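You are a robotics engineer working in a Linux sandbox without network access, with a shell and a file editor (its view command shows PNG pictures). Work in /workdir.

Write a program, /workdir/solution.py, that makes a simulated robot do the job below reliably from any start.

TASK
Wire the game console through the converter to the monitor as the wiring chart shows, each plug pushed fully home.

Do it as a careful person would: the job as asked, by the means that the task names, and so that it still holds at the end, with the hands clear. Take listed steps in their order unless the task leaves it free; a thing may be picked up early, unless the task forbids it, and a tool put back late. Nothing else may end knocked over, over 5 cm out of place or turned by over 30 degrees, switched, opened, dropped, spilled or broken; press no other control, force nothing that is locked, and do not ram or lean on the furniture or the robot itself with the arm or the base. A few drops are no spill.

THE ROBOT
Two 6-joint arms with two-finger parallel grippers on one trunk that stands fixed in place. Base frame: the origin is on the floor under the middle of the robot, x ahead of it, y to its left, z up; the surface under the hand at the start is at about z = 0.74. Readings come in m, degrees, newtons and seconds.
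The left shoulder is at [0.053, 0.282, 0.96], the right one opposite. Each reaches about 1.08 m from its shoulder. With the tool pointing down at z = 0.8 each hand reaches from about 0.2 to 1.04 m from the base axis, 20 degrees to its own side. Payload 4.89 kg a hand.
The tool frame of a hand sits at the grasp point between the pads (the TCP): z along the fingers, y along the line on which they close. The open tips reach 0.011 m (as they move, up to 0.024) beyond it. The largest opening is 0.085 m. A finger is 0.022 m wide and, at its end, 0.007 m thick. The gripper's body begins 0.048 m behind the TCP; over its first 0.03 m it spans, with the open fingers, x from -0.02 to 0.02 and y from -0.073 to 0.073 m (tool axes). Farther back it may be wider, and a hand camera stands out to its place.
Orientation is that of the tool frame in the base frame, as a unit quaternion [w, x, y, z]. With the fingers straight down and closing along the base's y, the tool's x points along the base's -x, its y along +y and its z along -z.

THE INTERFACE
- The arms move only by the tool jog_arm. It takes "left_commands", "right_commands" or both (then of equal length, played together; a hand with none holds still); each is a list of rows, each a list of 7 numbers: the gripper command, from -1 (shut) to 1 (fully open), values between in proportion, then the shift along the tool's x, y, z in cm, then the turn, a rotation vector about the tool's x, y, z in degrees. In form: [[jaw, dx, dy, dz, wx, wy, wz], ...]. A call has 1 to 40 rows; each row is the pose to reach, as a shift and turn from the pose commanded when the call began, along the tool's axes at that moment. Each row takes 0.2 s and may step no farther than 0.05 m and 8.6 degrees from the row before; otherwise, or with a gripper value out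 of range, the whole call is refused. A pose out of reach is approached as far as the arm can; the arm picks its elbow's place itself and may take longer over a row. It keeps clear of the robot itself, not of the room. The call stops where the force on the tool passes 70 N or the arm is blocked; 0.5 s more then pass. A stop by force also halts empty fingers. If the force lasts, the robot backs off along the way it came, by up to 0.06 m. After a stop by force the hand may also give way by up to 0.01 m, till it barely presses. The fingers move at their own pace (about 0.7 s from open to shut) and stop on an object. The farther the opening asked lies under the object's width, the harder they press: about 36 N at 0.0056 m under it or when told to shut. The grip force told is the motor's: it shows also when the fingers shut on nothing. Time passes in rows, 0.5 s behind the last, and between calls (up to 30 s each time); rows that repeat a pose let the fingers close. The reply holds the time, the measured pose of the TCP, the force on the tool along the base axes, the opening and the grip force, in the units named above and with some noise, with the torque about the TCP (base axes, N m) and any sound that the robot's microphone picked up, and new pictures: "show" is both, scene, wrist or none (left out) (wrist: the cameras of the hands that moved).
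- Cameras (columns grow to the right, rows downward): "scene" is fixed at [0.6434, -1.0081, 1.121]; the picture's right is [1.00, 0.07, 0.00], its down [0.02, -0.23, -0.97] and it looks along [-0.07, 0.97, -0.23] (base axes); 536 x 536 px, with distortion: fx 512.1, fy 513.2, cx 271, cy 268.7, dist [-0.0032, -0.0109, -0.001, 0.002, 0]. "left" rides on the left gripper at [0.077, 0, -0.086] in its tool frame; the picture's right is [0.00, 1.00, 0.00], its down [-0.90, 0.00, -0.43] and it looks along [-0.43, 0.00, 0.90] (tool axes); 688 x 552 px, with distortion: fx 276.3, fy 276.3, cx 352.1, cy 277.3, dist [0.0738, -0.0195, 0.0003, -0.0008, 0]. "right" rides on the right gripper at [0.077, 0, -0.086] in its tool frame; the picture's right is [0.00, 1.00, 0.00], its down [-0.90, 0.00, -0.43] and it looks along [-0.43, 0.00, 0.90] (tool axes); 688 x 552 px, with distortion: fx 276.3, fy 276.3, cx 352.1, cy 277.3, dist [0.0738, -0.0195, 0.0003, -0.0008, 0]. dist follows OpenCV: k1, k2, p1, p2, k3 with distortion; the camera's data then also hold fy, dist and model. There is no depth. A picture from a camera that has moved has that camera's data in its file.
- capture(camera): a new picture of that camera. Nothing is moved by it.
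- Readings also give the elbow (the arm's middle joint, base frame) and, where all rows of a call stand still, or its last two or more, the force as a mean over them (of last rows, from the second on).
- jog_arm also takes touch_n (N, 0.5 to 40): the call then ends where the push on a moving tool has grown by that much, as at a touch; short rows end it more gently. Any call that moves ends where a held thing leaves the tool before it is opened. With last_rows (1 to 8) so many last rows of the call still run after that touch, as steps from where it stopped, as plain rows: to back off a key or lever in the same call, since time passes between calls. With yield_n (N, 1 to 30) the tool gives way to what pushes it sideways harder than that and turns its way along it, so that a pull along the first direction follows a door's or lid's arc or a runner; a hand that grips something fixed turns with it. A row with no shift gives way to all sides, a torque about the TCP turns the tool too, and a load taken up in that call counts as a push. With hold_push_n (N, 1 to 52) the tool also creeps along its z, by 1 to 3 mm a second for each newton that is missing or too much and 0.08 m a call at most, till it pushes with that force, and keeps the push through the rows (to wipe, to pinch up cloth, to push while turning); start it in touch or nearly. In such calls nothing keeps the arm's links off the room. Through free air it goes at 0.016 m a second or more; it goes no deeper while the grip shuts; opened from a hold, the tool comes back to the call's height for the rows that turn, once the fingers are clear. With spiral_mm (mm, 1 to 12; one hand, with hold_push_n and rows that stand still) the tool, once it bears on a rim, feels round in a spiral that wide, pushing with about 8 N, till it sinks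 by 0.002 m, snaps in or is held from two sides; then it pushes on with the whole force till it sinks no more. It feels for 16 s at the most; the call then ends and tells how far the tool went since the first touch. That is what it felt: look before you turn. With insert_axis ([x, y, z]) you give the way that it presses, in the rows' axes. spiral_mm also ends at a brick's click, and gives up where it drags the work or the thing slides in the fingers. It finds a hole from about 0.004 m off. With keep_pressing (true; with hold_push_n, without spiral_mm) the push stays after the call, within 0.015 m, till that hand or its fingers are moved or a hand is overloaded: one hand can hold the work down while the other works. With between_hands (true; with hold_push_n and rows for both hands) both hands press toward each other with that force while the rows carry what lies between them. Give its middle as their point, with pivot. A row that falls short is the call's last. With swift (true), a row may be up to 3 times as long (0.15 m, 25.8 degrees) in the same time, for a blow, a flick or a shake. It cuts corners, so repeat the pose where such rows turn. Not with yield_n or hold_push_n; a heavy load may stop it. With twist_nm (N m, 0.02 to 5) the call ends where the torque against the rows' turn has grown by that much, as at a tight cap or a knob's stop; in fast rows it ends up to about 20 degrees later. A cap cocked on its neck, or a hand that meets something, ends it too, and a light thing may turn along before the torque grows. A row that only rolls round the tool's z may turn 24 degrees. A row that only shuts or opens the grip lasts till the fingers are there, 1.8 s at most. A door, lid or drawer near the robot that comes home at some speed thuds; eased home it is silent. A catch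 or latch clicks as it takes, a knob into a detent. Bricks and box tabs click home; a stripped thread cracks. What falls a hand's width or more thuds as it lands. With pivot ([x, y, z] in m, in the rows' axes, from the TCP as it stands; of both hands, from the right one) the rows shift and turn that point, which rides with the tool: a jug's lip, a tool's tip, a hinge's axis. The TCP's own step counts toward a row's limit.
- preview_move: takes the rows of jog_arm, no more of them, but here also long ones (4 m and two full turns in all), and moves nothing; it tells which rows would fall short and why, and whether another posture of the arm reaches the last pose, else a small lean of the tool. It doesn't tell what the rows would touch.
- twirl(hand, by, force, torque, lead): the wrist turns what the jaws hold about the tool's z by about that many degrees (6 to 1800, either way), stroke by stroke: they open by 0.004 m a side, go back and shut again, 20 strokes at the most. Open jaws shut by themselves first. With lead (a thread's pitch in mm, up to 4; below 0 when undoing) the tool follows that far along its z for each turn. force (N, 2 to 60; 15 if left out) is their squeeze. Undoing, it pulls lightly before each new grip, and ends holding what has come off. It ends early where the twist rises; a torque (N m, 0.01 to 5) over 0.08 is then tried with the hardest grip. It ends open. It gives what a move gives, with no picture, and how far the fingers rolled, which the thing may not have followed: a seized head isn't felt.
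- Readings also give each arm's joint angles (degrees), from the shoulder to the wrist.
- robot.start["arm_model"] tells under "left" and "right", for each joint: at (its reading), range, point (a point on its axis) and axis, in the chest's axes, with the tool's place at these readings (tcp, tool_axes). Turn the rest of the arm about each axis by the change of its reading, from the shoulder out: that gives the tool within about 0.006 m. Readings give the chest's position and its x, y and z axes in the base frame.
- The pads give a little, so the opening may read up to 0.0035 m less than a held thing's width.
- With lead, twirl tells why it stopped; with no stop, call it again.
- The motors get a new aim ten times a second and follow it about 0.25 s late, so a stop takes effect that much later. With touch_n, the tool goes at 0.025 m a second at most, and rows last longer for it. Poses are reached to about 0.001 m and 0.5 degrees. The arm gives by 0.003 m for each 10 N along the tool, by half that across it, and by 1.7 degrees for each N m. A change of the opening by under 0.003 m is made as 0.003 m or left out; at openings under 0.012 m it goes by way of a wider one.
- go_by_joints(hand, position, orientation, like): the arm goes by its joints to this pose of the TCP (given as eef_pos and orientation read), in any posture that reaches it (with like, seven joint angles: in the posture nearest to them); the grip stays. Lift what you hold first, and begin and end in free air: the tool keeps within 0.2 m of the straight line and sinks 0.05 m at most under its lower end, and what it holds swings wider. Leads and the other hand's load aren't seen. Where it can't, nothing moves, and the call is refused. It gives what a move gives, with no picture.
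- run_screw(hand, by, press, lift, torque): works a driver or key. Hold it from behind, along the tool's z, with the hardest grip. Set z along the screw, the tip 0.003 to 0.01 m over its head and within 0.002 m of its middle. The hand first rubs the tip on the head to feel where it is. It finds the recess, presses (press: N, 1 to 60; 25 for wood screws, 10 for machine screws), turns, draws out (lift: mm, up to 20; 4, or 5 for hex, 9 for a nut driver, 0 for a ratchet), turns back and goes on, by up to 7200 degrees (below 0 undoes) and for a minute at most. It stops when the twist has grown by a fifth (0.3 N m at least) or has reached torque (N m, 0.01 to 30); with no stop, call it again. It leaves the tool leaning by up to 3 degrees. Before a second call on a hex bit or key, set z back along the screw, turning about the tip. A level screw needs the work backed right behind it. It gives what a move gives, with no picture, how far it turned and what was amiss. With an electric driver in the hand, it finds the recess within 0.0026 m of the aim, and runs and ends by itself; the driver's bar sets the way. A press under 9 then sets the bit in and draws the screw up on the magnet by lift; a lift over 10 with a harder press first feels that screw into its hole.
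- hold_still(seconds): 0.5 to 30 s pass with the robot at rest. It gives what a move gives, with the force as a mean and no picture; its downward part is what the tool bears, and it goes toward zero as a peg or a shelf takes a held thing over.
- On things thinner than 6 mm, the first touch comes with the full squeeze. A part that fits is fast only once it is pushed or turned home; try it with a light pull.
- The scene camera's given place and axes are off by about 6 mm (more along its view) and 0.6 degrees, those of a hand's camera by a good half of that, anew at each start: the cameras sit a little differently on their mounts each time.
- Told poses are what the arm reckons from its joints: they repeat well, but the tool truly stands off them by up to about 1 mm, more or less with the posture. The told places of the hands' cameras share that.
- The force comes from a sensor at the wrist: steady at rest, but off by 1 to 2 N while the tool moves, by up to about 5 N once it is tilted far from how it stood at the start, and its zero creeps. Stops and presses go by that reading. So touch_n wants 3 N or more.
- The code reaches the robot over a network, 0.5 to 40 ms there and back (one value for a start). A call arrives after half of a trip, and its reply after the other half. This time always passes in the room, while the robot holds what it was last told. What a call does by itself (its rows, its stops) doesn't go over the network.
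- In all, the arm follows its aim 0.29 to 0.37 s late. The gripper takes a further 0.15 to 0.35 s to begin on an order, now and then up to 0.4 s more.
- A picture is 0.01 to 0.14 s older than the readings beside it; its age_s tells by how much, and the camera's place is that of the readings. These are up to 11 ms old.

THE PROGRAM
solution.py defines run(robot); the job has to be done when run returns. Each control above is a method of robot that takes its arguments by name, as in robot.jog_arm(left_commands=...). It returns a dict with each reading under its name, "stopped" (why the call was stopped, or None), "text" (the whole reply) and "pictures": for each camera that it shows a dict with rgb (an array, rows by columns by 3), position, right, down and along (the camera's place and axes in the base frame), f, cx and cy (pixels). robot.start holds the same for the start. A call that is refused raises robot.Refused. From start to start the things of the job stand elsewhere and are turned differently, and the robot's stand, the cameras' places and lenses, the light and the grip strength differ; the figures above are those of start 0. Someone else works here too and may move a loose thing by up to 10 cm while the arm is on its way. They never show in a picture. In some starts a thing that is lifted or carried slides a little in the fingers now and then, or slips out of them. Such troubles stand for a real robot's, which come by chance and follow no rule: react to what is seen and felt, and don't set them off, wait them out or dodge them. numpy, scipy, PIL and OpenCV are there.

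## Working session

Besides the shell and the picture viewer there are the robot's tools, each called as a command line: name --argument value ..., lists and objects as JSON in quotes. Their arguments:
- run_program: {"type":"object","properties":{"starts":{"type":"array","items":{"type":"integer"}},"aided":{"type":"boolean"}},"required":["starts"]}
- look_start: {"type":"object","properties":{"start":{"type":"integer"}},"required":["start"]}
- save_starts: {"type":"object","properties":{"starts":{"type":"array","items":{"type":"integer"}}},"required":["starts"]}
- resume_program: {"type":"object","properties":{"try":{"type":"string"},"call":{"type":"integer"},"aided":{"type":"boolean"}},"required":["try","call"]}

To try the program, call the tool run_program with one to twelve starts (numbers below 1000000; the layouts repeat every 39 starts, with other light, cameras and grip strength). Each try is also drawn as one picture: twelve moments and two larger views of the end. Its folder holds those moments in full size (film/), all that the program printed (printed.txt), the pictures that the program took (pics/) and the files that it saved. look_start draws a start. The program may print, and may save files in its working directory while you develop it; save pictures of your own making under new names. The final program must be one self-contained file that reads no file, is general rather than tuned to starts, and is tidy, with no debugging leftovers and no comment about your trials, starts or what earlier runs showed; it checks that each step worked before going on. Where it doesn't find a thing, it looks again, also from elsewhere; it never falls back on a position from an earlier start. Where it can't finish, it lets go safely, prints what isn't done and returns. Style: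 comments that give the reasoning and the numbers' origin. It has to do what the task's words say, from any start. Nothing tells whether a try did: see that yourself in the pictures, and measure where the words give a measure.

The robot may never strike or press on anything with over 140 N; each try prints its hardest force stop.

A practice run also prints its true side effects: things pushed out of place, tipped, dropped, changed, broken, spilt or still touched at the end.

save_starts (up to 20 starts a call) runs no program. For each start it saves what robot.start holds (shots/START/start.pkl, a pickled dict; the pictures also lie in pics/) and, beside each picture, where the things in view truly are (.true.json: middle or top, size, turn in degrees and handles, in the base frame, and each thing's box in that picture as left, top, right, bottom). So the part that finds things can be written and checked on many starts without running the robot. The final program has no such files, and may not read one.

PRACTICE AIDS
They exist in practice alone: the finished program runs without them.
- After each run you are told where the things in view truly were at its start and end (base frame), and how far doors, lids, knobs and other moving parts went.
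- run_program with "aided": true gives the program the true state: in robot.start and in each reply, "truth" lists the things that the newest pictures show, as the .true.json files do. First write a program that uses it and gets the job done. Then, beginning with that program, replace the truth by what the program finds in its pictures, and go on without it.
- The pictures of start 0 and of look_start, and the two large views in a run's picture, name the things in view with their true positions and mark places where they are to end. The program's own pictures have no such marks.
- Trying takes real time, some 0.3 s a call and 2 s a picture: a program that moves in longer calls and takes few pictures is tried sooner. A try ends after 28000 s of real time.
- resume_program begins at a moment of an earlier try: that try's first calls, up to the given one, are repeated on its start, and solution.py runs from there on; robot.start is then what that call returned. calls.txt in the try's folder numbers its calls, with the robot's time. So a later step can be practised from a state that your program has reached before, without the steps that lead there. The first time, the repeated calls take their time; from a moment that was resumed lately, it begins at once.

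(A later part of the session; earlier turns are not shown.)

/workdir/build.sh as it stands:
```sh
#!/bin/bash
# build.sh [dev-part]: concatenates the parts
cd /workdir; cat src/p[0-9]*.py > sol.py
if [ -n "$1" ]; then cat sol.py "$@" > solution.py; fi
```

```bash
cd /workdir; ./build.sh; sed -n 1,420p sol.py
```

```text
"""Wire the game console through the converter to the monitor.

A hand camera finds each device by the sockets and labels on its front, and
each plug by its colour and outline. One at a time, a plug is freed from other
cords, gripped from above, carried to its socket, looked at together with it,
and pushed until it snaps in. A step that does not work raises a Setback: the
plug is laid down, and the work goes on from fresh pictures. At the end all
sockets are looked at once more.

Lengths are in millimetres and angles in degrees, in the robot's base frame
unless a comment says otherwise. The sizes of the gripper, the devices and the
plugs, and the forces at which things fit, tilt or slide, are measured values.
"""
import contextlib
import functools
import itertools
from dataclasses import dataclass, replace

import cv2
import numpy as np
from PIL import Image, ImageDraw, ImageFont
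from scipy import fft, ndimage, optimize, spatial
from scipy.spatial.transform import Rotation

TABLE = 740.0   # height of the bench top
UP = np.array([0.0, 0.0, 1.0])


# ------------------------------------------------------------------ geometry

def ahead(heading):
    """Level unit vector of a heading (0 is the base's x, 90 its y)."""
    return np.array([np.cos(np.radians(heading)), np.sin(np.radians(heading)), 0.0])


def bearing(vector):
    return np.degrees(np.arctan2(vector[1], vector[0]))


def wrap(angle):
    return (angle + 180.0) % 360.0 - 180.0


def at_height(point, z):
    return np.array([point[0], point[1], z], float)


def turn(axes, angles):
    return Rotation.from_euler(axes, angles, degrees=True).as_matrix()


def lattice(*ranges):
    """All combinations of the given values, one to a row."""
    return np.stack(np.meshgrid(*ranges, indexing='ij'), -1).reshape(-1, len(ranges))


def disc(radius):
    size = 2 * int(round(radius)) + 1
    return cv2.getStructuringElement(cv2.MORPH_ELLIPSE, (size, size))


def grown(mask, radius):
    return cv2.dilate(mask.astype(np.uint8), disc(radius)) > 0


def sample(image, pixels, outside=0.0):
    """Values of a one-channel picture at (column, row) places."""
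    return ndimage.map_coordinates(image, [pixels[..., 1], pixels[..., 0]],
                                   order=1, cval=outside)


def tempered(misfits, scale):
    """Misfits flattened beyond a scale, so that outliers do not pull a fit."""
    return np.sign(misfits) * scale * np.sqrt(np.log1p((misfits / scale) ** 2))


# ------------------------------------------------- the gripper and its camera

FULL_OPENING = 85.0


def tip_reach(opening):
    """How far the fingertips stand beyond the TCP: 24 when shut, less as they
    swing out on links of 57.15 that are upright at an opening of 9.8."""
    return 24.0 - 57.15 + np.sqrt(57.15 ** 2 - (opening / 2 - 4.9) ** 2)


def gripper_parts(opening):
    """The gripper as convex parts, each an array of corners in the tool frame."""
    half, tip = opening / 2, tip_reach(opening)
    inner = np.array([half + 7.8, tip - 47.5])   # the finger's two hinges
    outer = inner + [17.9, -6.5]
    swing = np.radians(41.1) - np.arcsin((half - 4.9) / 57.15)
    elbow = [30.6 + 31.7 * np.cos(swing - 0.12), -86.6 + 31.7 * np.sin(swing - 0.12)]
    ring = np.array([ahead(a)[:2] for a in range(0, 360, 45)])

    def link(a, b, radius):
        return np.vstack([a + radius * ring, b + radius * ring])

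    def slab(y0, y1, z0, z1):
        return lattice([y0, y1], [z0, z1])

    side = [(slab(half, half + 7.5, tip - 37.5, tip), 11),         # pad
            (slab(half + 7, half + 14, tip - 45, tip - 7), 7.5),   # finger's back
            (link(inner, outer, 8), 9),
            (link([12.7, -80], inner, 7.5), 17.5),
            (link(elbow, outer, 8), 13.5),
            (slab(0, 15, -90, -49), 11.5),                         # palm
            (np.array([[0, -55], [15, -56], [38, -72], [38, -90], [0, -90]]), 19)]
    return [np.array([[x, sign * y, z] for y, z in outline for x in (-depth, depth)], float)
            for outline, depth in side for sign in (1, -1)]


class Camera:
    """A lens at a place; its axes are the picture's right, down and along."""

    def __init__(self, picture, place, axes):
        self.place, self.axes = place, axes
        self.matrix = np.array([[picture['f'], 0, picture['cx']],
                                [0, picture.get('fy', picture['f']), picture['cy']],
                                [0, 0, 1]])
        self.distortion = np.array(picture.get('dist', np.zeros(5)), float)
        self.shape = picture['rgb'].shape[:2]

    def project(self, points):
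        """Pixels of points; those behind or far beside the lens land far outside."""
        seen = (points - self.place) @ self.axes
        depth = np.maximum(seen[..., 2], 1.0)
        x, y = seen[..., 0] / depth, seen[..., 1] / depth
        k1, k2, p1, p2, k3 = self.distortion
        r2 = np.minimum(x * x + y * y, 3.0)   # the polynomial holds to the corners only
        gain = 1 + r2 * (k1 + r2 * (k2 + r2 * k3))
        u = x * gain + 2 * p1 * x * y + p2 * (r2 + 2 * x * x)
        v = y * gain + 2 * p2 * x * y + p1 * (r2 + 2 * y * y)
        return np.stack([u, v], -1) * np.diag(self.matrix)[:2] + self.matrix[:2, 2]

    def frames(self, points):
        pixels = self.project(points)
        return ((pixels >= 0) & (pixels < self.shape[::-1])).all()

    def rays(self, pixels):
        flat = cv2.undistortPoints(np.asarray(pixels, float).reshape(-1, 1, 2),
                                   self.matrix, self.distortion).reshape(-1, 2)
        return np.c_[flat, np.ones(len(flat))] @ self.axes.T

    def all_rays(self):
        return self.rays(lattice(*map(np.arange, self.shape))[:, ::-1]).astype(np.float32)

    def on_level(self, pixel, z):
        """Where the ray of a pixel meets the level plane at height z."""
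        ray = self.rays(pixel)[0]
        return self.place + ray * (z - self.place[2]) / min(ray[2], -1e-3)

    def resample(self, image, points):
        """The picture's values at a two-dimensional grid of points."""
        pixels = np.clip(self.project(points), -9, 9999).astype(np.float32)
        return cv2.remap(image, pixels, None, cv2.INTER_LINEAR)

    def cover(self, parts):
        """Mask of the pixels that small convex parts cover."""
        mask = np.zeros(self.shape, np.uint8)
        for corners in parts:
            pixels = np.clip(self.project(corners), -4000, 4000).astype(np.int32)
            cv2.fillConvexPoly(mask, cv2.convexHull(pixels), 1)
        return mask > 0


# Straight edges of the open gripper's outline as its camera sees it (tool frame,
# side of positive y): the pad's end, its lower and its far edge, and two
# edges of the palm. The background lies to the right of each as it runs.
OUTLINE = np.array([[[11.0, 48.0, 7.2], [11.0, 43.0, 7.2]],
                    [[7.0, 42.45, 10.15], [-6.0, 42.45, 10.15]],
                    [[-10.65, 42.5, 5.0], [-10.65, 42.5, -22.0]],
                    [[11.0, 13.5, -49.35], [11.0, 8.5, -49.35]],
                    [[10.95, 6.3, -49.72], [10.86, 1.3, -51.02]]])
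MOUNT_PLACE = np.array([76.8, 0.0, -86.2])   # the camera's nominal place and axes
MOUNT_AXES = turn('zy', [90, -25.48])


def calibrate_mount(pictures):
    """The camera's true place and axes in the tool frame, from pictures with
    the fingers open. The told ones are off by some 3 mm, twice what a socket
    forgives; the gripper's own outline fixes them to a few tenths."""
    points, tangents = [], []
    for (start, end), count in zip(OUTLINE, (5, 8, 14, 8, 8)):
        for mirror in (np.array([1, 1, 1]), np.array([1, -1, 1])):
            steps = (np.arange(count)[:, None] + 0.5) / count
            points.append((start + steps * (end - start)) * mirror)
            tangents.append(np.tile((end - start) * mirror * mirror[1], (count, 1)))
    points, tangents = np.vstack(points), np.vstack(tangents)

    def mounted(error):
        twist = Rotation.from_rotvec(error[3:6], degrees=True).as_matrix()
        return Camera(pictures[0], MOUNT_PLACE + error[:3], MOUNT_AXES @ twist)

    camera = mounted(np.zeros(6))
    along = camera.project(points + 0.01 * tangents) - camera.project(points)
    outward = along[:, ::-1] * [-1, 1] / np.linalg.norm(along, axis=1)[:, None]
    greys = [ndimage.gaussian_filter(p['rgb'].mean(2), 0.7) for p in pictures]

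    # First the shift with the best dark-to-bright step all round the outline.
    shifts = lattice(np.arange(-8, 8.1, 0.8), np.arange(-6.4, 6.5, 0.8), np.arange(-11, 11.1, 1.0))
    pixels = camera.project(points - shifts[:, None])
    contrast = 0
    for grey in greys:
        soft = ndimage.gaussian_filter(np.sqrt(grey), 1.2)
        step = sample(soft, pixels + 3 * outward) - sample(soft, pixels - 3 * outward)
        contrast = contrast + np.clip(step, -1, 3).sum(1)
    error = np.r_[shifts[np.argmax(contrast)], np.zeros(4)]

    # Then all six freedoms, and a seventh for blur that fattens the outline.
    spread = np.array([2.4, 1.8, 3.5, 0.22, 0.22, 0.22, 0.2])
    for reach in (5.0, 3.5, 2.0):
        pixels = mounted(error).project(points)
        offsets = np.arange(-reach, reach + 0.01, 0.25)
        lines = pixels[:, None] + offsets[:, None] * outward[:, None]
        edges, weights = [], []
        for grey in greys:
            slope = sample(grey, lines + outward[:, None]) - sample(grey, lines - outward[:, None])
            peak, height = slope.argmax(1), slope.max(1)
            crest = np.maximum(slope - height[:, None] / 2, 0) * (abs(offsets - offsets[peak, None]) < 2)
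            edges.append(pixels + outward * (crest @ offsets / (crest.sum(1) + 1e-9))[:, None])
            weights.append((height > 18) & (peak > 0) & (peak < len(offsets) - 1))
        edges, weights = np.array(edges), np.array(weights) / (0.2 * np.sqrt(len(greys)))

        def misfit(trial):
            gaps = ((edges - mounted(trial).project(points)) * outward).sum(-1) - trial[6]
            return np.r_[(tempered(gaps, 0.5) * weights).ravel(), trial / spread]

        error = optimize.least_squares(misfit, error).x
    camera = mounted(error)
    return camera.place, camera.axes


class View(Camera):
    """A picture of a hand camera, placed by the tool's pose and the mount."""

    def __init__(self, picture, tcp, tool_axes, mount, opening):
        super().__init__(picture, tcp + tool_axes @ mount[0], tool_axes @ mount[1])
        self.rgb = picture['rgb'].astype(np.float32)
        own = self.cover([tcp + part @ tool_axes.T for part in gripper_parts(opening)])
        self.clear = ~grown(own, 3)   # where the hand is not in the way
        self.colours = lead_colours(self.rgb, self.clear)


# ----------------------------------------------------------------- the things

@dataclass(frozen=True)
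class Kind:
    """A kind of plug. Its frame sits in the middle of the body's front face,
    with x towards the metal tip."""
    name: str
    colour: str
    width: float
    height: float
    straight: float    # length of the body with parallel sides
    length: float      # of the whole body, which tapers behind that
    tail: float        # width at the body's rear end
    tip: float         # length of the metal tip
    mouth: tuple       # width and height of the socket that takes it
    round: bool = False

    def section(self, x, width, height):
        if self.round or width < 8:
            corners = np.array([ahead(a)[:2] for a in range(0, 360, 30)])
        else:   # flat bodies have bevelled edges
            corners = np.vstack([lattice([-1, 1], [-0.7, 0.7]), lattice([-0.88, 0.88], [-1, 1])])
        return np.c_[np.full(len(corners), x), corners * [width / 2, height / 2]]

    def parts(self):
        """The body and the sleeve round the cord, as convex parts."""
        body = [self.section(0, self.width, self.height),
                self.section(-self.straight, self.width, self.height),
                self.section(-self.length, self.tail, 0.75 * self.height)]
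        sleeve = [self.section(-self.length, 6.5, 6.5), self.section(-self.length - 12, 4, 4)]
        return [np.vstack(body), np.vstack(sleeve)]


VIDEO = Kind('video', 'blue', 34, 15, 26, 37, 20, 6.5, (17.5, 8.5))
JACK = Kind('sound', 'green', 11.3, 11.3, 24, 30, 8.5, 13.7, (4, 4), round=True)
BARREL = Kind('round power', 'red', 11.3, 11.3, 24, 30, 8.5, 9, (6.3, 6.3), round=True)
USB = Kind('flat power', 'red', 17, 10, 21.5, 30.5, 9.5, 8.5, (12.5, 5))
SCREEN = Kind('screen', 'black', 21, 11, 21.5, 30.5, 12, 8.3, (14.7, 5))
KINDS = (VIDEO, JACK, BARREL, USB, SCREEN)
COLOURS = ('blue', 'green', 'red', 'black')


@dataclass(frozen=True)
class Socket:
    label: str
    offset: float        # to the right of the front's middle
    label_width: float
    kind: Kind


@dataclass(frozen=True)
class Model:
    """A device: the sockets on its front and the boxes that it fills, each as
    (left, right, front, back, top) from the middle of the front's foot."""
    name: str
    sockets: tuple
    boxes: tuple


SOCKET_HEIGHT, LABEL_HEIGHT, LETTER_SIZE = 34.3, 48.5, 5.6   # above the bench
CONSOLE = Model('console', (Socket('PHONES', -62.3, 34.3, JACK),
                            Socket('SOUND OUT', -8.0, 44.2, JACK),
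                            Socket('VIDEO OUT', 56.0, 44.0, VIDEO)),
                ((-100, 100, 0, 250, 69),))
CONVERTER = Model('converter', (Socket('VIDEO IN', -50.2, 35.5, VIDEO),
                                Socket('5 V IN', 5.7, 22.7, BARREL),
                                Socket('SCREEN OUT', 53.7, 44.2, SCREEN)),
                  ((-85, 85, 0, 101, 63), (-35, 50, 45, 82, 80), (-97, 97, -2, 112, 12)))
MONITOR = Model('monitor', (Socket('5 V OUT', -84.0, 32.0, USB),
                            Socket('INPUT A', -28.0, 32.6, SCREEN),
                            Socket('INPUT B', 28.0, 32.6, SCREEN),
                            Socket('SOUND IN', 84.0, 39.0, JACK)),
                ((-114, 114, 0, 150, 62), (-114, 114, 90, 150, 226)))
MODELS = (CONSOLE, CONVERTER, MONITOR)
# The converter is screwed to the bench, so the bench's top and the wall behind
# it (with a light switch that stands out) are boxes measured from the converter.
BENCH = Model('bench', (), ((-355, 385, -305, 335, 0),))
WALL = Model('wall', (), ((-1500, 1500, 320, 900, 1500),))

# The wiring chart, a row for each lead.
CHART = {'blue': ((CONSOLE, 'VIDEO OUT'), (CONVERTER, 'VIDEO IN')),
         'green': ((CONSOLE, 'SOUND OUT'), (MONITOR, 'SOUND IN')),
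         'red': ((CONVERTER, '5 V IN'), (MONITOR, '5 V OUT')),
         'black': ((CONVERTER, 'SCREEN OUT'), (MONITOR, 'INPUT B'))}


@dataclass(eq=False)
class Device:
    """Where a device stands: the middle of its front's foot, and the heading
    in which plugs go in."""
    model: Model
    origin: np.ndarray
    heading: float
    score: float = 0.0   # how well the front matched when last seen
    shown: float = 0.0   # and how much of it was in view

    @property
    def axes(self):
        """To the right, up and into the device, one to a row."""
        return np.array([ahead(self.heading - 90), UP, ahead(self.heading)])

    def point(self, right, height, depth=0.0):
        return self.origin + np.stack(np.broadcast_arrays(right, height, depth), -1) @ self.axes

    def mouth(self, socket):
        return self.point(socket.offset, SOCKET_HEIGHT)

    def bounds(self):
        return [(np.array([left, 0, front]), np.array([right, top, back]))
                for left, right, front, back, top in self.model.boxes]

    def distance(self, points):
        """How far points lie from the device (0 inside it)."""
        local = (points - self.origin) @ self.axes.T
        return np.min([np.linalg.norm(local - np.clip(local, low, high), axis=-1) for low, high in self.bounds()], 0)

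    def hides(self, view, margin=2.0):
        """Mask of the pixels whose rays meet the device."""
        start = (view.place - self.origin) @ self.axes.T
        pace = 1 / (self.axes @ view.all_rays.T + 1e-9)
        mask = False
        for low, high in self.bounds():
            a, b = (low - margin - start)[:, None] * pace, (high + margin - start)[:, None] * pace
            mask = mask | (np.maximum(np.minimum(a, b).max(0), 0) < np.maximum(a, b).min(0))
        return mask.reshape(view.shape)


@dataclass(eq=False)
class Plug:
    """Where a plug is: the middle of its body's front face and its heading."""
    kind: Kind
    front: np.ndarray
    heading: float
    score: float = 0.0

    def point(self, forward, left=0.0):
        axes = np.array([ahead(self.heading), ahead(self.heading + 90)])
        return self.front + np.stack(np.broadcast_arrays(forward, left), -1) @ axes

    @property
    def middle(self):
        return self.point(-self.kind.length / 2)

    def shifted(self, shift):
        return replace(self, front=self.front + shift)

    def resembles(self, other):
        """Whether two pictures show the same plug, near enough for the second to have seen it well."""
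        return (other.kind is self.kind and abs(wrap(other.heading - self.heading)) < 25
                and np.linalg.norm(other.middle - self.middle) < 20)

    def parts(self):
        return [self.front + part @ turn('z', self.heading).T for part in self.kind.parts()]

    def solid(self, cord=0.0):
        """An obstacle, from the bench up, that holds the body and some of the cord."""
        kind, foot = self.kind, at_height(self.front, TABLE)
        box = (-kind.width / 2, kind.width / 2, -kind.length - cord, 0, self.front[2] - TABLE + kind.height / 2)
        return Device(Model('plug', (), (box,)), foot, self.heading)


# ------------------------------------------------------------ finding devices

FACE_GRAIN = 0.25                      # a drawn front has pixels of this size
FACE_TOP, FACE_BOTTOM = 55.0, 26.0     # and spans these heights


def face_reach(model):
    return max(abs(s.offset) + s.label_width / 2 for s in model.sockets) + 4


@functools.lru_cache
def drawn_face(model):
    """The front as it should look, 1 for ink: each socket with its label above."""
```

```bash
cd /workdir; sed -n 420,880p sol.py
```

```text
    """The front as it should look, 1 for ink: each socket with its label above."""
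    reach = face_reach(model)
    face = Image.new('L', (round(2 * reach / FACE_GRAIN), round((FACE_TOP - FACE_BOTTOM) / FACE_GRAIN)))
    font = ImageFont.load_default(60)

    def box(offset, height, size):
        return [round(v / FACE_GRAIN) for v in (reach + offset - size[0] / 2, FACE_TOP - height - size[1] / 2, *size)]

    for socket in model.sockets:
        words = Image.new('L', (600, 100))
        ImageDraw.Draw(words).text((10, 10), socket.label, 255, font, stroke_width=1.5)
        x, y, w, h = box(socket.offset, LABEL_HEIGHT, (socket.label_width, LETTER_SIZE))
        face.paste(words.crop(words.getbbox()).resize((w, h)), (x, y))
        x, y, w, h = box(socket.offset, SOCKET_HEIGHT, socket.kind.mouth)
        draw = ImageDraw.Draw(face)
        (draw.ellipse if socket.kind.round else draw.rectangle)((x, y, x + w - 1, y + h - 1), 200)
    return np.asarray(face, np.float32) / 255


def face_samples(model, step, blur, taken):
    """Offsets and heights of a grid on the front, the blurred ink there, and
    which of the samples are not hidden by the plugs in the taken sockets."""
    reach = face_reach(model)
    right, height = np.meshgrid(np.arange(-reach + 1, reach - 1, step[0]),
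                                np.arange(FACE_TOP - 1, FACE_BOTTOM + 1, -step[1]))
    soft = ndimage.gaussian_filter(drawn_face(model), np.array(blur)[::-1] / FACE_GRAIN)
    free = np.ones(right.shape, bool)
    for socket in taken:
        free &= (abs(right - socket.offset) > socket.kind.width / 2 + 10) | (height > LABEL_HEIGHT - 4)
    return right, height, sample(soft, np.stack([reach + right, FACE_TOP - height], -1) / FACE_GRAIN - 0.5), free


def ink(view, hidden, size):
    """How much darker than its surroundings each pixel is, for marks up to size
    pixels thick, and where that can be told: not on the hand, a lead or what is hidden."""
    grey = view.rgb.mean(2)
    paper = cv2.morphologyEx(cv2.GaussianBlur(grey, (0, 0), 1), cv2.MORPH_CLOSE, disc(size / 2))
    tinted = sum(view.colours[c] for c in COLOURS if c != 'black') > 0.5
    known = (view.clear & ~hidden & ~grown(tinted, 1)).astype(np.float32)
    return np.clip(1 - grey / (paper + 1), 0, 0.7) * known, known


def fit_device(view, hidden, device, taken):
    """Shift and turn a device until its drawn front matches the picture best.
    The score is their correlation; taken are the sockets that plugs hide."""
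    offset = device.point(0, LABEL_HEIGHT) - view.place
    pixel = np.linalg.norm(offset) / view.matrix[0, 0]
    facing = offset @ ahead(device.heading) / np.linalg.norm(offset)
    if facing < 0.2:
        return replace(device, score=0.0)
    marks, known = ink(view, hidden, 11 / pixel + 2)

    def moved(change):
        return replace(device, origin=device.point(change[0], 0, change[1]), heading=device.heading + change[2])

    change = np.zeros(3)
    for blur, stride in ((1.6, 1.5), (0.5, 0.4)):
        across = np.hypot(blur, 0.7 * pixel)
        right, height, wanted, free = face_samples(device.model, (across, 1.0), (across, across / facing), taken)
        soft = cv2.GaussianBlur(marks, (0, 0), blur / pixel)
        weight = free * sample(known, view.project(moved(change).point(right, height)))
        shown = (weight * wanted).sum() / (free * wanted).sum()
        if shown < 0.15:
            return replace(device, score=0.0)
        weight /= weight.sum()
        wanted = wanted - (weight * wanted).sum()

        def mismatch(trial):
            seen = sample(soft, view.project(moved(trial).point(right, height)))
            seen -= (weight * seen).sum()
            return -(weight * seen * wanted).sum() / np.sqrt(
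                ((weight * seen ** 2).sum() + 0.01 ** 2) * (weight * wanted ** 2).sum())

        best = optimize.minimize(mismatch, change, method='Nelder-Mead', options={
            'initial_simplex': change + stride * np.vstack([np.zeros(3), np.eye(3)]), 'xatol': 0.03, 'fatol': 1e-3})
        change = best.x
    return replace(moved(change), score=-best.fun, shown=shown)


def search_devices(view, hidden, models, centre, radius, headings, taken):
    """The best match of each model's front within a radius of a place and at
    the given headings. For each height on a front, the picture's ink is laid
    on the level plane of that height; a front is then a row in all these maps."""
    grain, rise = 2.0, 3.0
    pixel = np.linalg.norm(at_height(centre, TABLE) - view.place) / view.matrix[0, 0]
    marks = cv2.GaussianBlur(ink(view, hidden, 12 / pixel + 2)[0], (0, 0), 1.2 / pixel)
    half = int((radius + 120) / grain)
    steps = np.arange(-half, half + 1) * grain
    level = at_height(centre, TABLE) + np.dstack([*np.meshgrid(steps, steps), np.zeros((len(steps),) * 2)])
    faces = {model: face_samples(model, (grain, rise), (1.8, 2.2), taken[model]) for model in models}
    maps = [view.resample(marks, level + height * UP) for height in faces[models[0]][1][:, 0]]
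    size = cv2.getOptimalDFTSize(len(steps))
    within = np.hypot(*np.meshgrid(steps, steps)) <= radius
    found = {model: [] for model in models}

    def slide(spectrum, pattern):
        """The sums of a pattern times the maps, for each place of its middle."""
        sums = fft.irfft(np.einsum('hyk,hk->yk', spectrum, fft.rfft(pattern.astype(np.float32), size).conj()), size)
        return np.roll(sums, pattern.shape[1] // 2, 1)[:, :len(steps)]

    for heading in headings:
        axes = np.array([ahead(heading - 90), ahead(heading)])[:, :2].T
        warp = np.c_[axes, half - axes @ [half, half]]
        rows = np.array([cv2.warpAffine(m, warp, m.shape, flags=cv2.INTER_LINEAR | cv2.WARP_INVERSE_MAP) for m in maps])
        plain, squared = fft.rfft([rows, rows ** 2], size)
        for model, (right, _, wanted, free) in faces.items():
            weight, count = free / free.sum(), free.shape[1]
            spread = slide(squared, weight) - slide(plain, weight) ** 2
            match = slide(plain, weight * (wanted - wanted[free].mean()) / wanted[free].std())
            match = within * match / np.sqrt(np.maximum(spread, 0) + 0.012 ** 2)
            row, column = np.unravel_index(match.argmax(), match.shape)
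            origin = (at_height(centre, TABLE) + steps[row] * ahead(heading)
                      + (steps[column] - right[0, count // 2]) * ahead(heading - 90))
            found[model].append(Device(model, origin, heading, match[row, column]))
    best = {}
    for model, guesses in found.items():
        rivals = []
        for guess in sorted(guesses, key=lambda d: -d.score):
            if len(rivals) < 3 and all(np.linalg.norm(guess.origin - d.origin) > 15 for d in rivals):
                rivals.append(guess)
        best[model] = max((fit_device(view, hidden, d, taken[model]) for d in rivals),
                          key=lambda d: d.score * min(1.0, 0.4 + d.shown))
    return best


# -------------------------------------------------------------- finding plugs

def ramp(values, low, high):
    return np.clip((values - low) / (high - low), 0, 1)


def lead_colours(rgb, clear):
    """How surely each pixel shows a lead of each colour, from 0 to 1.
    Tints are log ratios to the bench, the commonest thing in view, which
    takes out the camera's colour cast; each ramp lies midway between two classes."""
    smooth = cv2.GaussianBlur(rgb, (0, 0), 0.6) + 12   # keeps grain in the dark from reading as tint
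    grey = smooth.mean(2)
    bench = np.median(smooth[clear & (grey > np.percentile(grey[clear], 40))], axis=0)
    red, green, blue = np.log(smooth / bench).transpose(2, 0, 1)
    cool, leafy = blue - red, green - (red + blue) / 2
    shares = {'blue': ramp(cool, 0.45, 0.75) * ramp(leafy, 0.35, 0.2),
              'green': ramp(leafy, 0.15, 0.4) * ramp(green - red, 0.1, 0.3),
              'red': ramp(red - green, 0.35, 0.7)}
    # Shadows on the bench get as dark as the sheen on a black plug, but are warmer.
    small = cv2.resize(grey, None, fx=0.25, fy=0.25, interpolation=cv2.INTER_AREA)
    around = cv2.resize(cv2.morphologyEx(small, cv2.MORPH_CLOSE, disc(10)), grey.shape[::-1])
    limit = 0.36 + 0.24 * ramp(cool, -0.15, 0.12)
    tinted = cv2.dilate(np.minimum(2 * sum(shares.values()), 1), disc(1))
    shares['black'] = ramp(grey / around - limit, 0.06, -0.06) * (1 - tinted)
    return {colour: (share * clear).astype(np.float32) for colour, share in shares.items()}


def evidence(view, colour, hidden=np.False_):
    """+1 where a pixel has a lead's colour, -1 where it has not, and 0 where
    that cannot be told: behind the hand, a device or another lead."""
    others = sum(view.colours[c] for c in COLOURS if c != colour and c != 'black')
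    others = cv2.dilate(np.minimum(others, 1), disc(1))
    own = view.colours[colour]
    return ((own - (1 - own) * (1 - others)) * (view.clear & ~hidden)).astype(np.float32)


def dark_evidence(view, part):
    """The same for a black plug before a dark device: +1 where a pixel is about
    as dark as the place where the plug should be."""
    grey = cv2.GaussianBlur(view.rgb.mean(2), (0, 0), 0.6) + 12
    own = np.median(grey[view.cover([part])])
    return ((2 * ramp(grey / own, 1.45, 1.15) - 1) * view.clear).astype(np.float32)


def match_outline(view, signs, parts, slack):
    """Slide the outline of a plug's parts over the evidence by up to slack mm.
    Returns the best score (1 if the outline is filled and nothing of that
    colour lies round it) and the shift in pixels."""
    body = parts[0].mean(0)
    pixel = (body - view.place) @ view.axes[:, 2] / view.matrix[0, 0]
    if pixel < 0.1:
        return -1.0, np.zeros(2)
    rim, play = int(np.ceil(2.5 / pixel)), int(np.ceil(slack / pixel))
    hulls = [cv2.convexHull(view.project(part).astype(np.float32))[:, 0] for part in parts]
    low = np.floor(np.vstack(hulls).min(0)) - rim
    size = (np.ceil(np.vstack(hulls).max(0)) + rim + 1 - low).astype(int)
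    if size.max() > 400:
        return -1.0, np.zeros(2)
    layers = []
    for hull in hulls:   # drawn four times too fine, for smooth edges
        fine = np.zeros(4 * size[::-1], np.uint8)
        cv2.fillConvexPoly(fine, np.round((hull - low) * 4 + 1.5).astype(np.int32), 255)
        layers.append(cv2.resize(fine, size, interpolation=cv2.INTER_AREA) / np.float32(255))
    inside = np.maximum(*layers)
    around = np.maximum(cv2.dilate(layers[0], disc(rim)) - inside, 0)
    pattern = (inside / inside.sum() - around / around.sum()) / 2
    patch = cv2.warpAffine(signs, np.c_[np.eye(2), play - low], size + 2 * play, flags=cv2.INTER_NEAREST)
    scores = cv2.matchTemplate(patch, pattern, cv2.TM_CCORR)
    crest = np.maximum(scores - scores.max() + 0.04, 0)
    return scores.max(), np.array(ndimage.center_of_mass(crest))[::-1] - play


def fit_plug(view, signs, plug, turns, slack):
    """The best match of a plug among turns about its middle, within slack mm."""
    results = []
    for angle in turns:
        trial = replace(plug, heading=wrap(plug.heading + angle))
        trial.front = plug.middle + plug.kind.length / 2 * ahead(trial.heading)
        trial.score, shift = match_outline(view, signs, trial.parts(), slack)
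        trial.front += view.on_level(view.project(plug.middle) + shift, plug.front[2]) - plug.middle
        results.append(trial)
    return max(results, key=lambda p: p.score)


def distinct(plugs):
    """The plugs, the clearest first, without those that are a clearer one over again."""
    kept = []
    for plug in sorted(plugs, key=lambda p: -p.score):
        if all(p.kind.colour != plug.kind.colour or np.linalg.norm(p.middle - plug.middle) > 0.9 * p.kind.width
               for p in kept):
            kept.append(plug)
    return kept


def find_plugs(view, hidden, bench):
    """The plugs that lie on the bench in a picture, the clearest first. A plug is
    a stretch of a lead's colour that is much wider than the cord, yet no wide patch."""
    grain = 2.0
    left, right, front, back, _ = bench.model.boxes[0]
    across, depth = np.meshgrid(np.arange(left, right, grain), np.arange(front, back, grain))
    level = bench.point(across, 6, depth)
    plugs = []
    for colour in COLOURS:
        signs = evidence(view, colour, hidden)
        uncovered = abs(signs) + (hidden | ~view.clear)
        shares = view.resample(view.colours[colour] * ~hidden, level)
        dense = cv2.GaussianBlur(shares, (0, 0), 4 / grain)
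        promise = (dense > 0.5) * (dense - 0.6 * cv2.GaussianBlur(shares, (0, 0), 14 / grain))
        for _ in range(9):
            spot = np.unravel_index(promise.argmax(), promise.shape)
            if promise[spot] < 0.3:
                break
            fits = []
            for kind in (k for k in KINDS if k.colour == colour):
                plug = Plug(kind, at_height(level[spot], TABLE + kind.height / 2) + [kind.length / 2, 0, 0], 0.0)
                plug = fit_plug(view, signs, plug, np.arange(0, 360, 15), 14)
                plug = fit_plug(view, signs, plug, (-8, -4, 0, 4, 8, 172, 176, 180, 184, 188), 5)
                fits.append(fit_plug(view, signs, plug, np.arange(-3, 3.1, 1), 2))
            plug = max(fits, key=lambda p: p.score)
            promise[np.linalg.norm(level - level[spot], axis=-1) < 14] = 0
            if plug.score > 0.25:   # what other cords cover does not count against it, up to a half
                plug.score /= max(uncovered[grown(view.cover(plug.parts()), 2)].mean(), 0.5)
            if plug.score > 0.52:
                promise[np.linalg.norm(level - plug.middle, axis=-1) < max(plug.kind.width, 25) * 0.7] = 0
                plugs.append(plug)
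    return distinct(plugs)


# ------------------------------------------------------------------- the arms

FLIP = np.diag([-1.0, 1.0, -1.0])
GIVE = 0.3   # mm that the arm gives way for each newton; up to twice that at full stretch


class Setback(Exception):
    """A step did not work and has to be tried afresh."""


@dataclass(frozen=True, eq=False)
class Pose:
    """A pose of the tool. At lean 0 the fingers point down, the camera is behind
    them and a held plug points along the heading; a lean swings the fingertips
    ahead. Headings are not wrapped, since the wrist has an end stop."""
    place: np.ndarray
    heading: float
    lean: float = 0.0
    roll: float = 0.0

    @property
    def axes(self):
        return turn('ZYX', [self.heading, -self.lean, self.roll]) @ FLIP

    def moved(self, forward=0.0, left=0.0, up=0.0):
        shift = forward * ahead(self.heading) + left * ahead(self.heading + 90) + up * UP
        return replace(self, place=self.place + shift)

    def at_least(self, height):
        """The same pose, raised if the TCP is less than this high above the bench."""
        return replace(self, place=at_height(self.place, max(self.place[2], TABLE + height)))

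    def towards(self, other, share):
        return Pose(*((1 - share) * a + share * b for a, b in zip(vars(self).values(), vars(other).values())))

    def angle_to(self, other):
        return np.linalg.norm([self.heading - other.heading, self.lean - other.lean, self.roll - other.roll])


class Arm:
    """One arm: its readings, its reach and its moves."""

    def __init__(self, robot, side):
        self.robot, self.side = robot, side
        model = robot.start['arm_model'][side]
        chest, chest_axes = 1000 * np.array(robot.start['chest position']), np.array(robot.start['chest axes'])
        self.rest = np.array(model['at'])
        self.limits = np.array(model['range'])
        self.pivots = chest + 1000 * np.array(model['point']) @ chest_axes
        self.shafts = np.array(model['axis']) @ chest_axes
        self.base = self.pivots[0]
        self.pose, self.snaps, self.pops = Pose(self.base, 0.0), 0, 0
        self.read(robot.start)
        self.first_pose = self.aim = self.pose
        self.arrivals = 1   # how many readings the estimate of the aim rests on
        self.jaw = 1.0
        # Parked, the hand is drawn back to its own shoulder and swung 45 degrees outward.
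        heading = bearing(self.pose.place - self.base) + 45 * np.sign(self.base[1])
        self.parked = Pose(at_height(self.base + 290 * ahead(heading), TABLE + 400), heading)
        self.parked_points = np.vstack([self.skeleton(self.parked), self.parked.place])
        self.mount, self.open_pictures = None, [robot.start['pictures'][side]]

    def read(self, reply):
        self.reply = reply
        axes = Rotation.from_quat(np.roll(reply[self.side + '_orientation'], -1)).as_matrix()
        heading, pitch, roll = Rotation.from_matrix(axes @ FLIP).as_euler('ZYX', degrees=True)
        self.pose = Pose(1000 * np.array(reply[self.side + '_eef_pos']),
                         self.pose.heading + wrap(heading - self.pose.heading), -pitch, roll)
        self.force = np.array(reply[self.side + '_force'])
        self.opening = 1000 * reply[self.side + '_grip_width']
        self.snaps += str(reply.get('heard')).count('snap')   # a plug going home
        self.pops += str(reply.get('heard')).count('pop')     # a plug coming out

    @property
    def load(self):
        """How hard the hand pushes along its heading."""
        return -self.force @ ahead(self.pose.heading)

    def swing(self, pose):
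        """By how much the arm turns on its base from the start to a pose."""
        return wrap(bearing(pose.place - self.base) - bearing(self.first_pose.place - self.base))

    def unwrapped(self, pose):
        """The same pose with the heading that is nearest the middle of the wrist's range."""
        middle = self.first_pose.heading + self.swing(pose) - self.rest[6] * self.shafts[6, 2]
        return replace(pose, heading=middle + wrap(pose.heading - middle))

    def reach(self, pose):
        return np.linalg.norm((pose.place - self.base)[:2])

    def eased(self, pose, shift):
        """A pose shifted towards the middle of the arm's range, 550 from its base."""
        outward = ahead(bearing(pose.place - self.base))
        return replace(pose, place=pose.place + np.sign(550 - self.reach(pose)) * shift * outward)

    def within_reach(self, pose):
        """A pose eased by as little as the arm needs."""
        eased = (self.eased(pose, shift) for shift in (0, 40, 80))
        return next((p for p in eased if self.skeleton(p) is not None), pose)

    def near(self, pose):
        """The same pose with the heading that takes the least turn from here."""
        return replace(pose, heading=self.aim.heading + wrap(pose.heading - self.aim.heading))

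    def skeleton(self, pose):
        """Points along the middle of the arm's links with the tool at a pose,
        or None if the arm does not get there with some play left in each joint."""
        swing, angles = self.swing(pose), self.rest.copy()
        angles[0] += swing * self.shafts[0, 2]
        angles[6] += (pose.heading - self.first_pose.heading - swing) * self.shafts[6, 2]
        wanted = pose.axes @ self.first_pose.axes.T
        for _ in range(15):   # Newton's method; a radian of the tool's turn counts as 200 mm
            steps = Rotation.from_rotvec(self.shafts * (angles - self.rest)[:, None], degrees=True).as_matrix()
            axes, shift, joints, shafts = np.eye(3), np.zeros(3), [], []
            for pivot, shaft, step in zip(self.pivots, self.shafts, steps):
                joints.append(axes @ pivot + shift)
                shafts.append(axes @ shaft)
                axes = axes @ step
                shift = joints[-1] - axes @ pivot
            tcp = axes @ self.first_pose.place + shift
            miss = np.r_[pose.place - tcp, 200 * Rotation.from_matrix(wanted @ axes.T).as_rotvec()]
            if np.linalg.norm(miss) < 0.5:
                break
            slopes = np.c_[np.cross(shafts, tcp - joints), 200 * np.array(shafts)].T
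            change = np.degrees(np.linalg.lstsq(slopes, miss, rcond=None)[0])
            angles += change * min(1.0, 25 / abs(change).max())
        else:
            return None
        play = np.delete(np.minimum(angles - self.limits[:, 0], self.limits[:, 1] - angles), 2)   # the third is rigid
        if (play < 2).any() or not 18 < angles[3] < 157 or angles[1] < -40:   # stretched out, or folded onto itself
            return None
        upper = np.linspace(joints[1], joints[3] + joints[1] - joints[0], 6)   # it stands beside the base
        return np.vstack([upper, np.linspace(joints[3], joints[4], 6), joints[5:]])

    def move(self, *poses, step=45.0, opening=None, **options):
        """Go through poses in rows of 0.2 s that are step mm and 7.5 degrees long at
        most. Returns False if the move was stopped or fell short."""
        if opening is not None:
            self.set_opening(opening)
        path, start = [], self.aim
        for end in poses:
            count = np.ceil(max(np.linalg.norm(end.place - start.place) / step, start.angle_to(end) / 7.5) - 0.01)
            path += [start.towards(end, share) for share in np.arange(1, count + 1) / count]
            start = end
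        while path:
            count = 1   # a call takes 40 rows, and its turns must stay under half a circle
            while count < min(len(path), 39) and self.aim.angle_to(path[count]) < 170:
                count += 1
            if not self.jog(path[:count] + [path[count - 1]], **options):
                return False
            path = path[count:]
        return True

    def jog(self, poses, mends=2, **options):
        """One call. Its rows count from the arm's aim, which is not told. Each
        arrival in free air shows the aim to within a millimetre, so they are averaged."""
        axes, goal = self.aim.axes, poses[-1]
        rows = [[self.jaw, *((pose.place - self.aim.place) @ axes / 10).tolist(),
                 *Rotation.from_matrix(axes.T @ pose.axes).as_rotvec(degrees=True).tolist()] for pose in poses]
        try:
            self.read(self.robot.jog_arm(**{self.side + '_commands': rows}, **options))
        except self.robot.Refused as refusal:
            raise Setback(f'a move was refused ({refusal})') from refusal
        load = np.linalg.norm(self.force)
        miss = np.linalg.norm(goal.place - self.pose.place) - 2 * GIVE * load
        if not self.reply['stopped'] and 3 < miss < 15 and mends:
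            # It may still be settling. If not, the aim was off: half a degree makes 6 mm over a long way.
            self.aim = goal if mends == 2 or load > 4 else self.pose
            return self.jog([goal] * 2, mends - 1)
        arrived = not self.reply['stopped'] and goal.angle_to(self.pose) < 3 and miss < 3
        if not arrived or 'hold_push_n' in options:
            goal, self.arrivals = self.pose, 1
        elif load < 4 and goal is not self.aim:
            self.arrivals = min(self.arrivals + 1, 4)
            goal = goal.towards(self.pose, 1 / self.arrivals)
        self.aim = goal
        return arrived

    def set_opening(self, opening):
        self.jaw = float(np.clip(2 * opening / FULL_OPENING - 1, -1, 1))

    def grip(self, opening):
        """Only work the fingers; such a row lasts until they are there."""
        self.set_opening(opening)
        self.jog([self.aim], mends=0)

    def look(self):
        """A picture at rest. The first ones with open fingers also calibrate the camera."""
        self.jog([self.aim] * 2, mends=0, show='wrist')
        picture = self.reply['pictures'][self.side]
        fresh = self.opening > FULL_OPENING - 0.5 and len(self.open_pictures) < 4
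        if fresh:
            self.open_pictures.append(picture)
        if fresh or self.mount is None:
            self.mount = calibrate_mount(self.open_pictures)
        return View(picture, self.pose.place, self.pose.axes, self.mount, self.opening)


@functools.lru_cache
def hand_points(opening):
    """Points all over the hand in the tool frame: the gripper, the camera's
    housing, the box opposite it and the wrist above them."""
    parts = gripper_parts(opening) + [lattice([40, 100], [-22, 22], [-120, -85]),
                                      lattice([-55, -30], [-20, 20], [-125, -88]),
                                      lattice([-40, 40], [-40, 40], [-290, -100])]
    points = np.vstack([(part[:, None] + part[None]).reshape(-1, 3) / 2 for part in parts])
    return points[np.unique(np.round(points / 5), axis=0, return_index=True)[1]]
```

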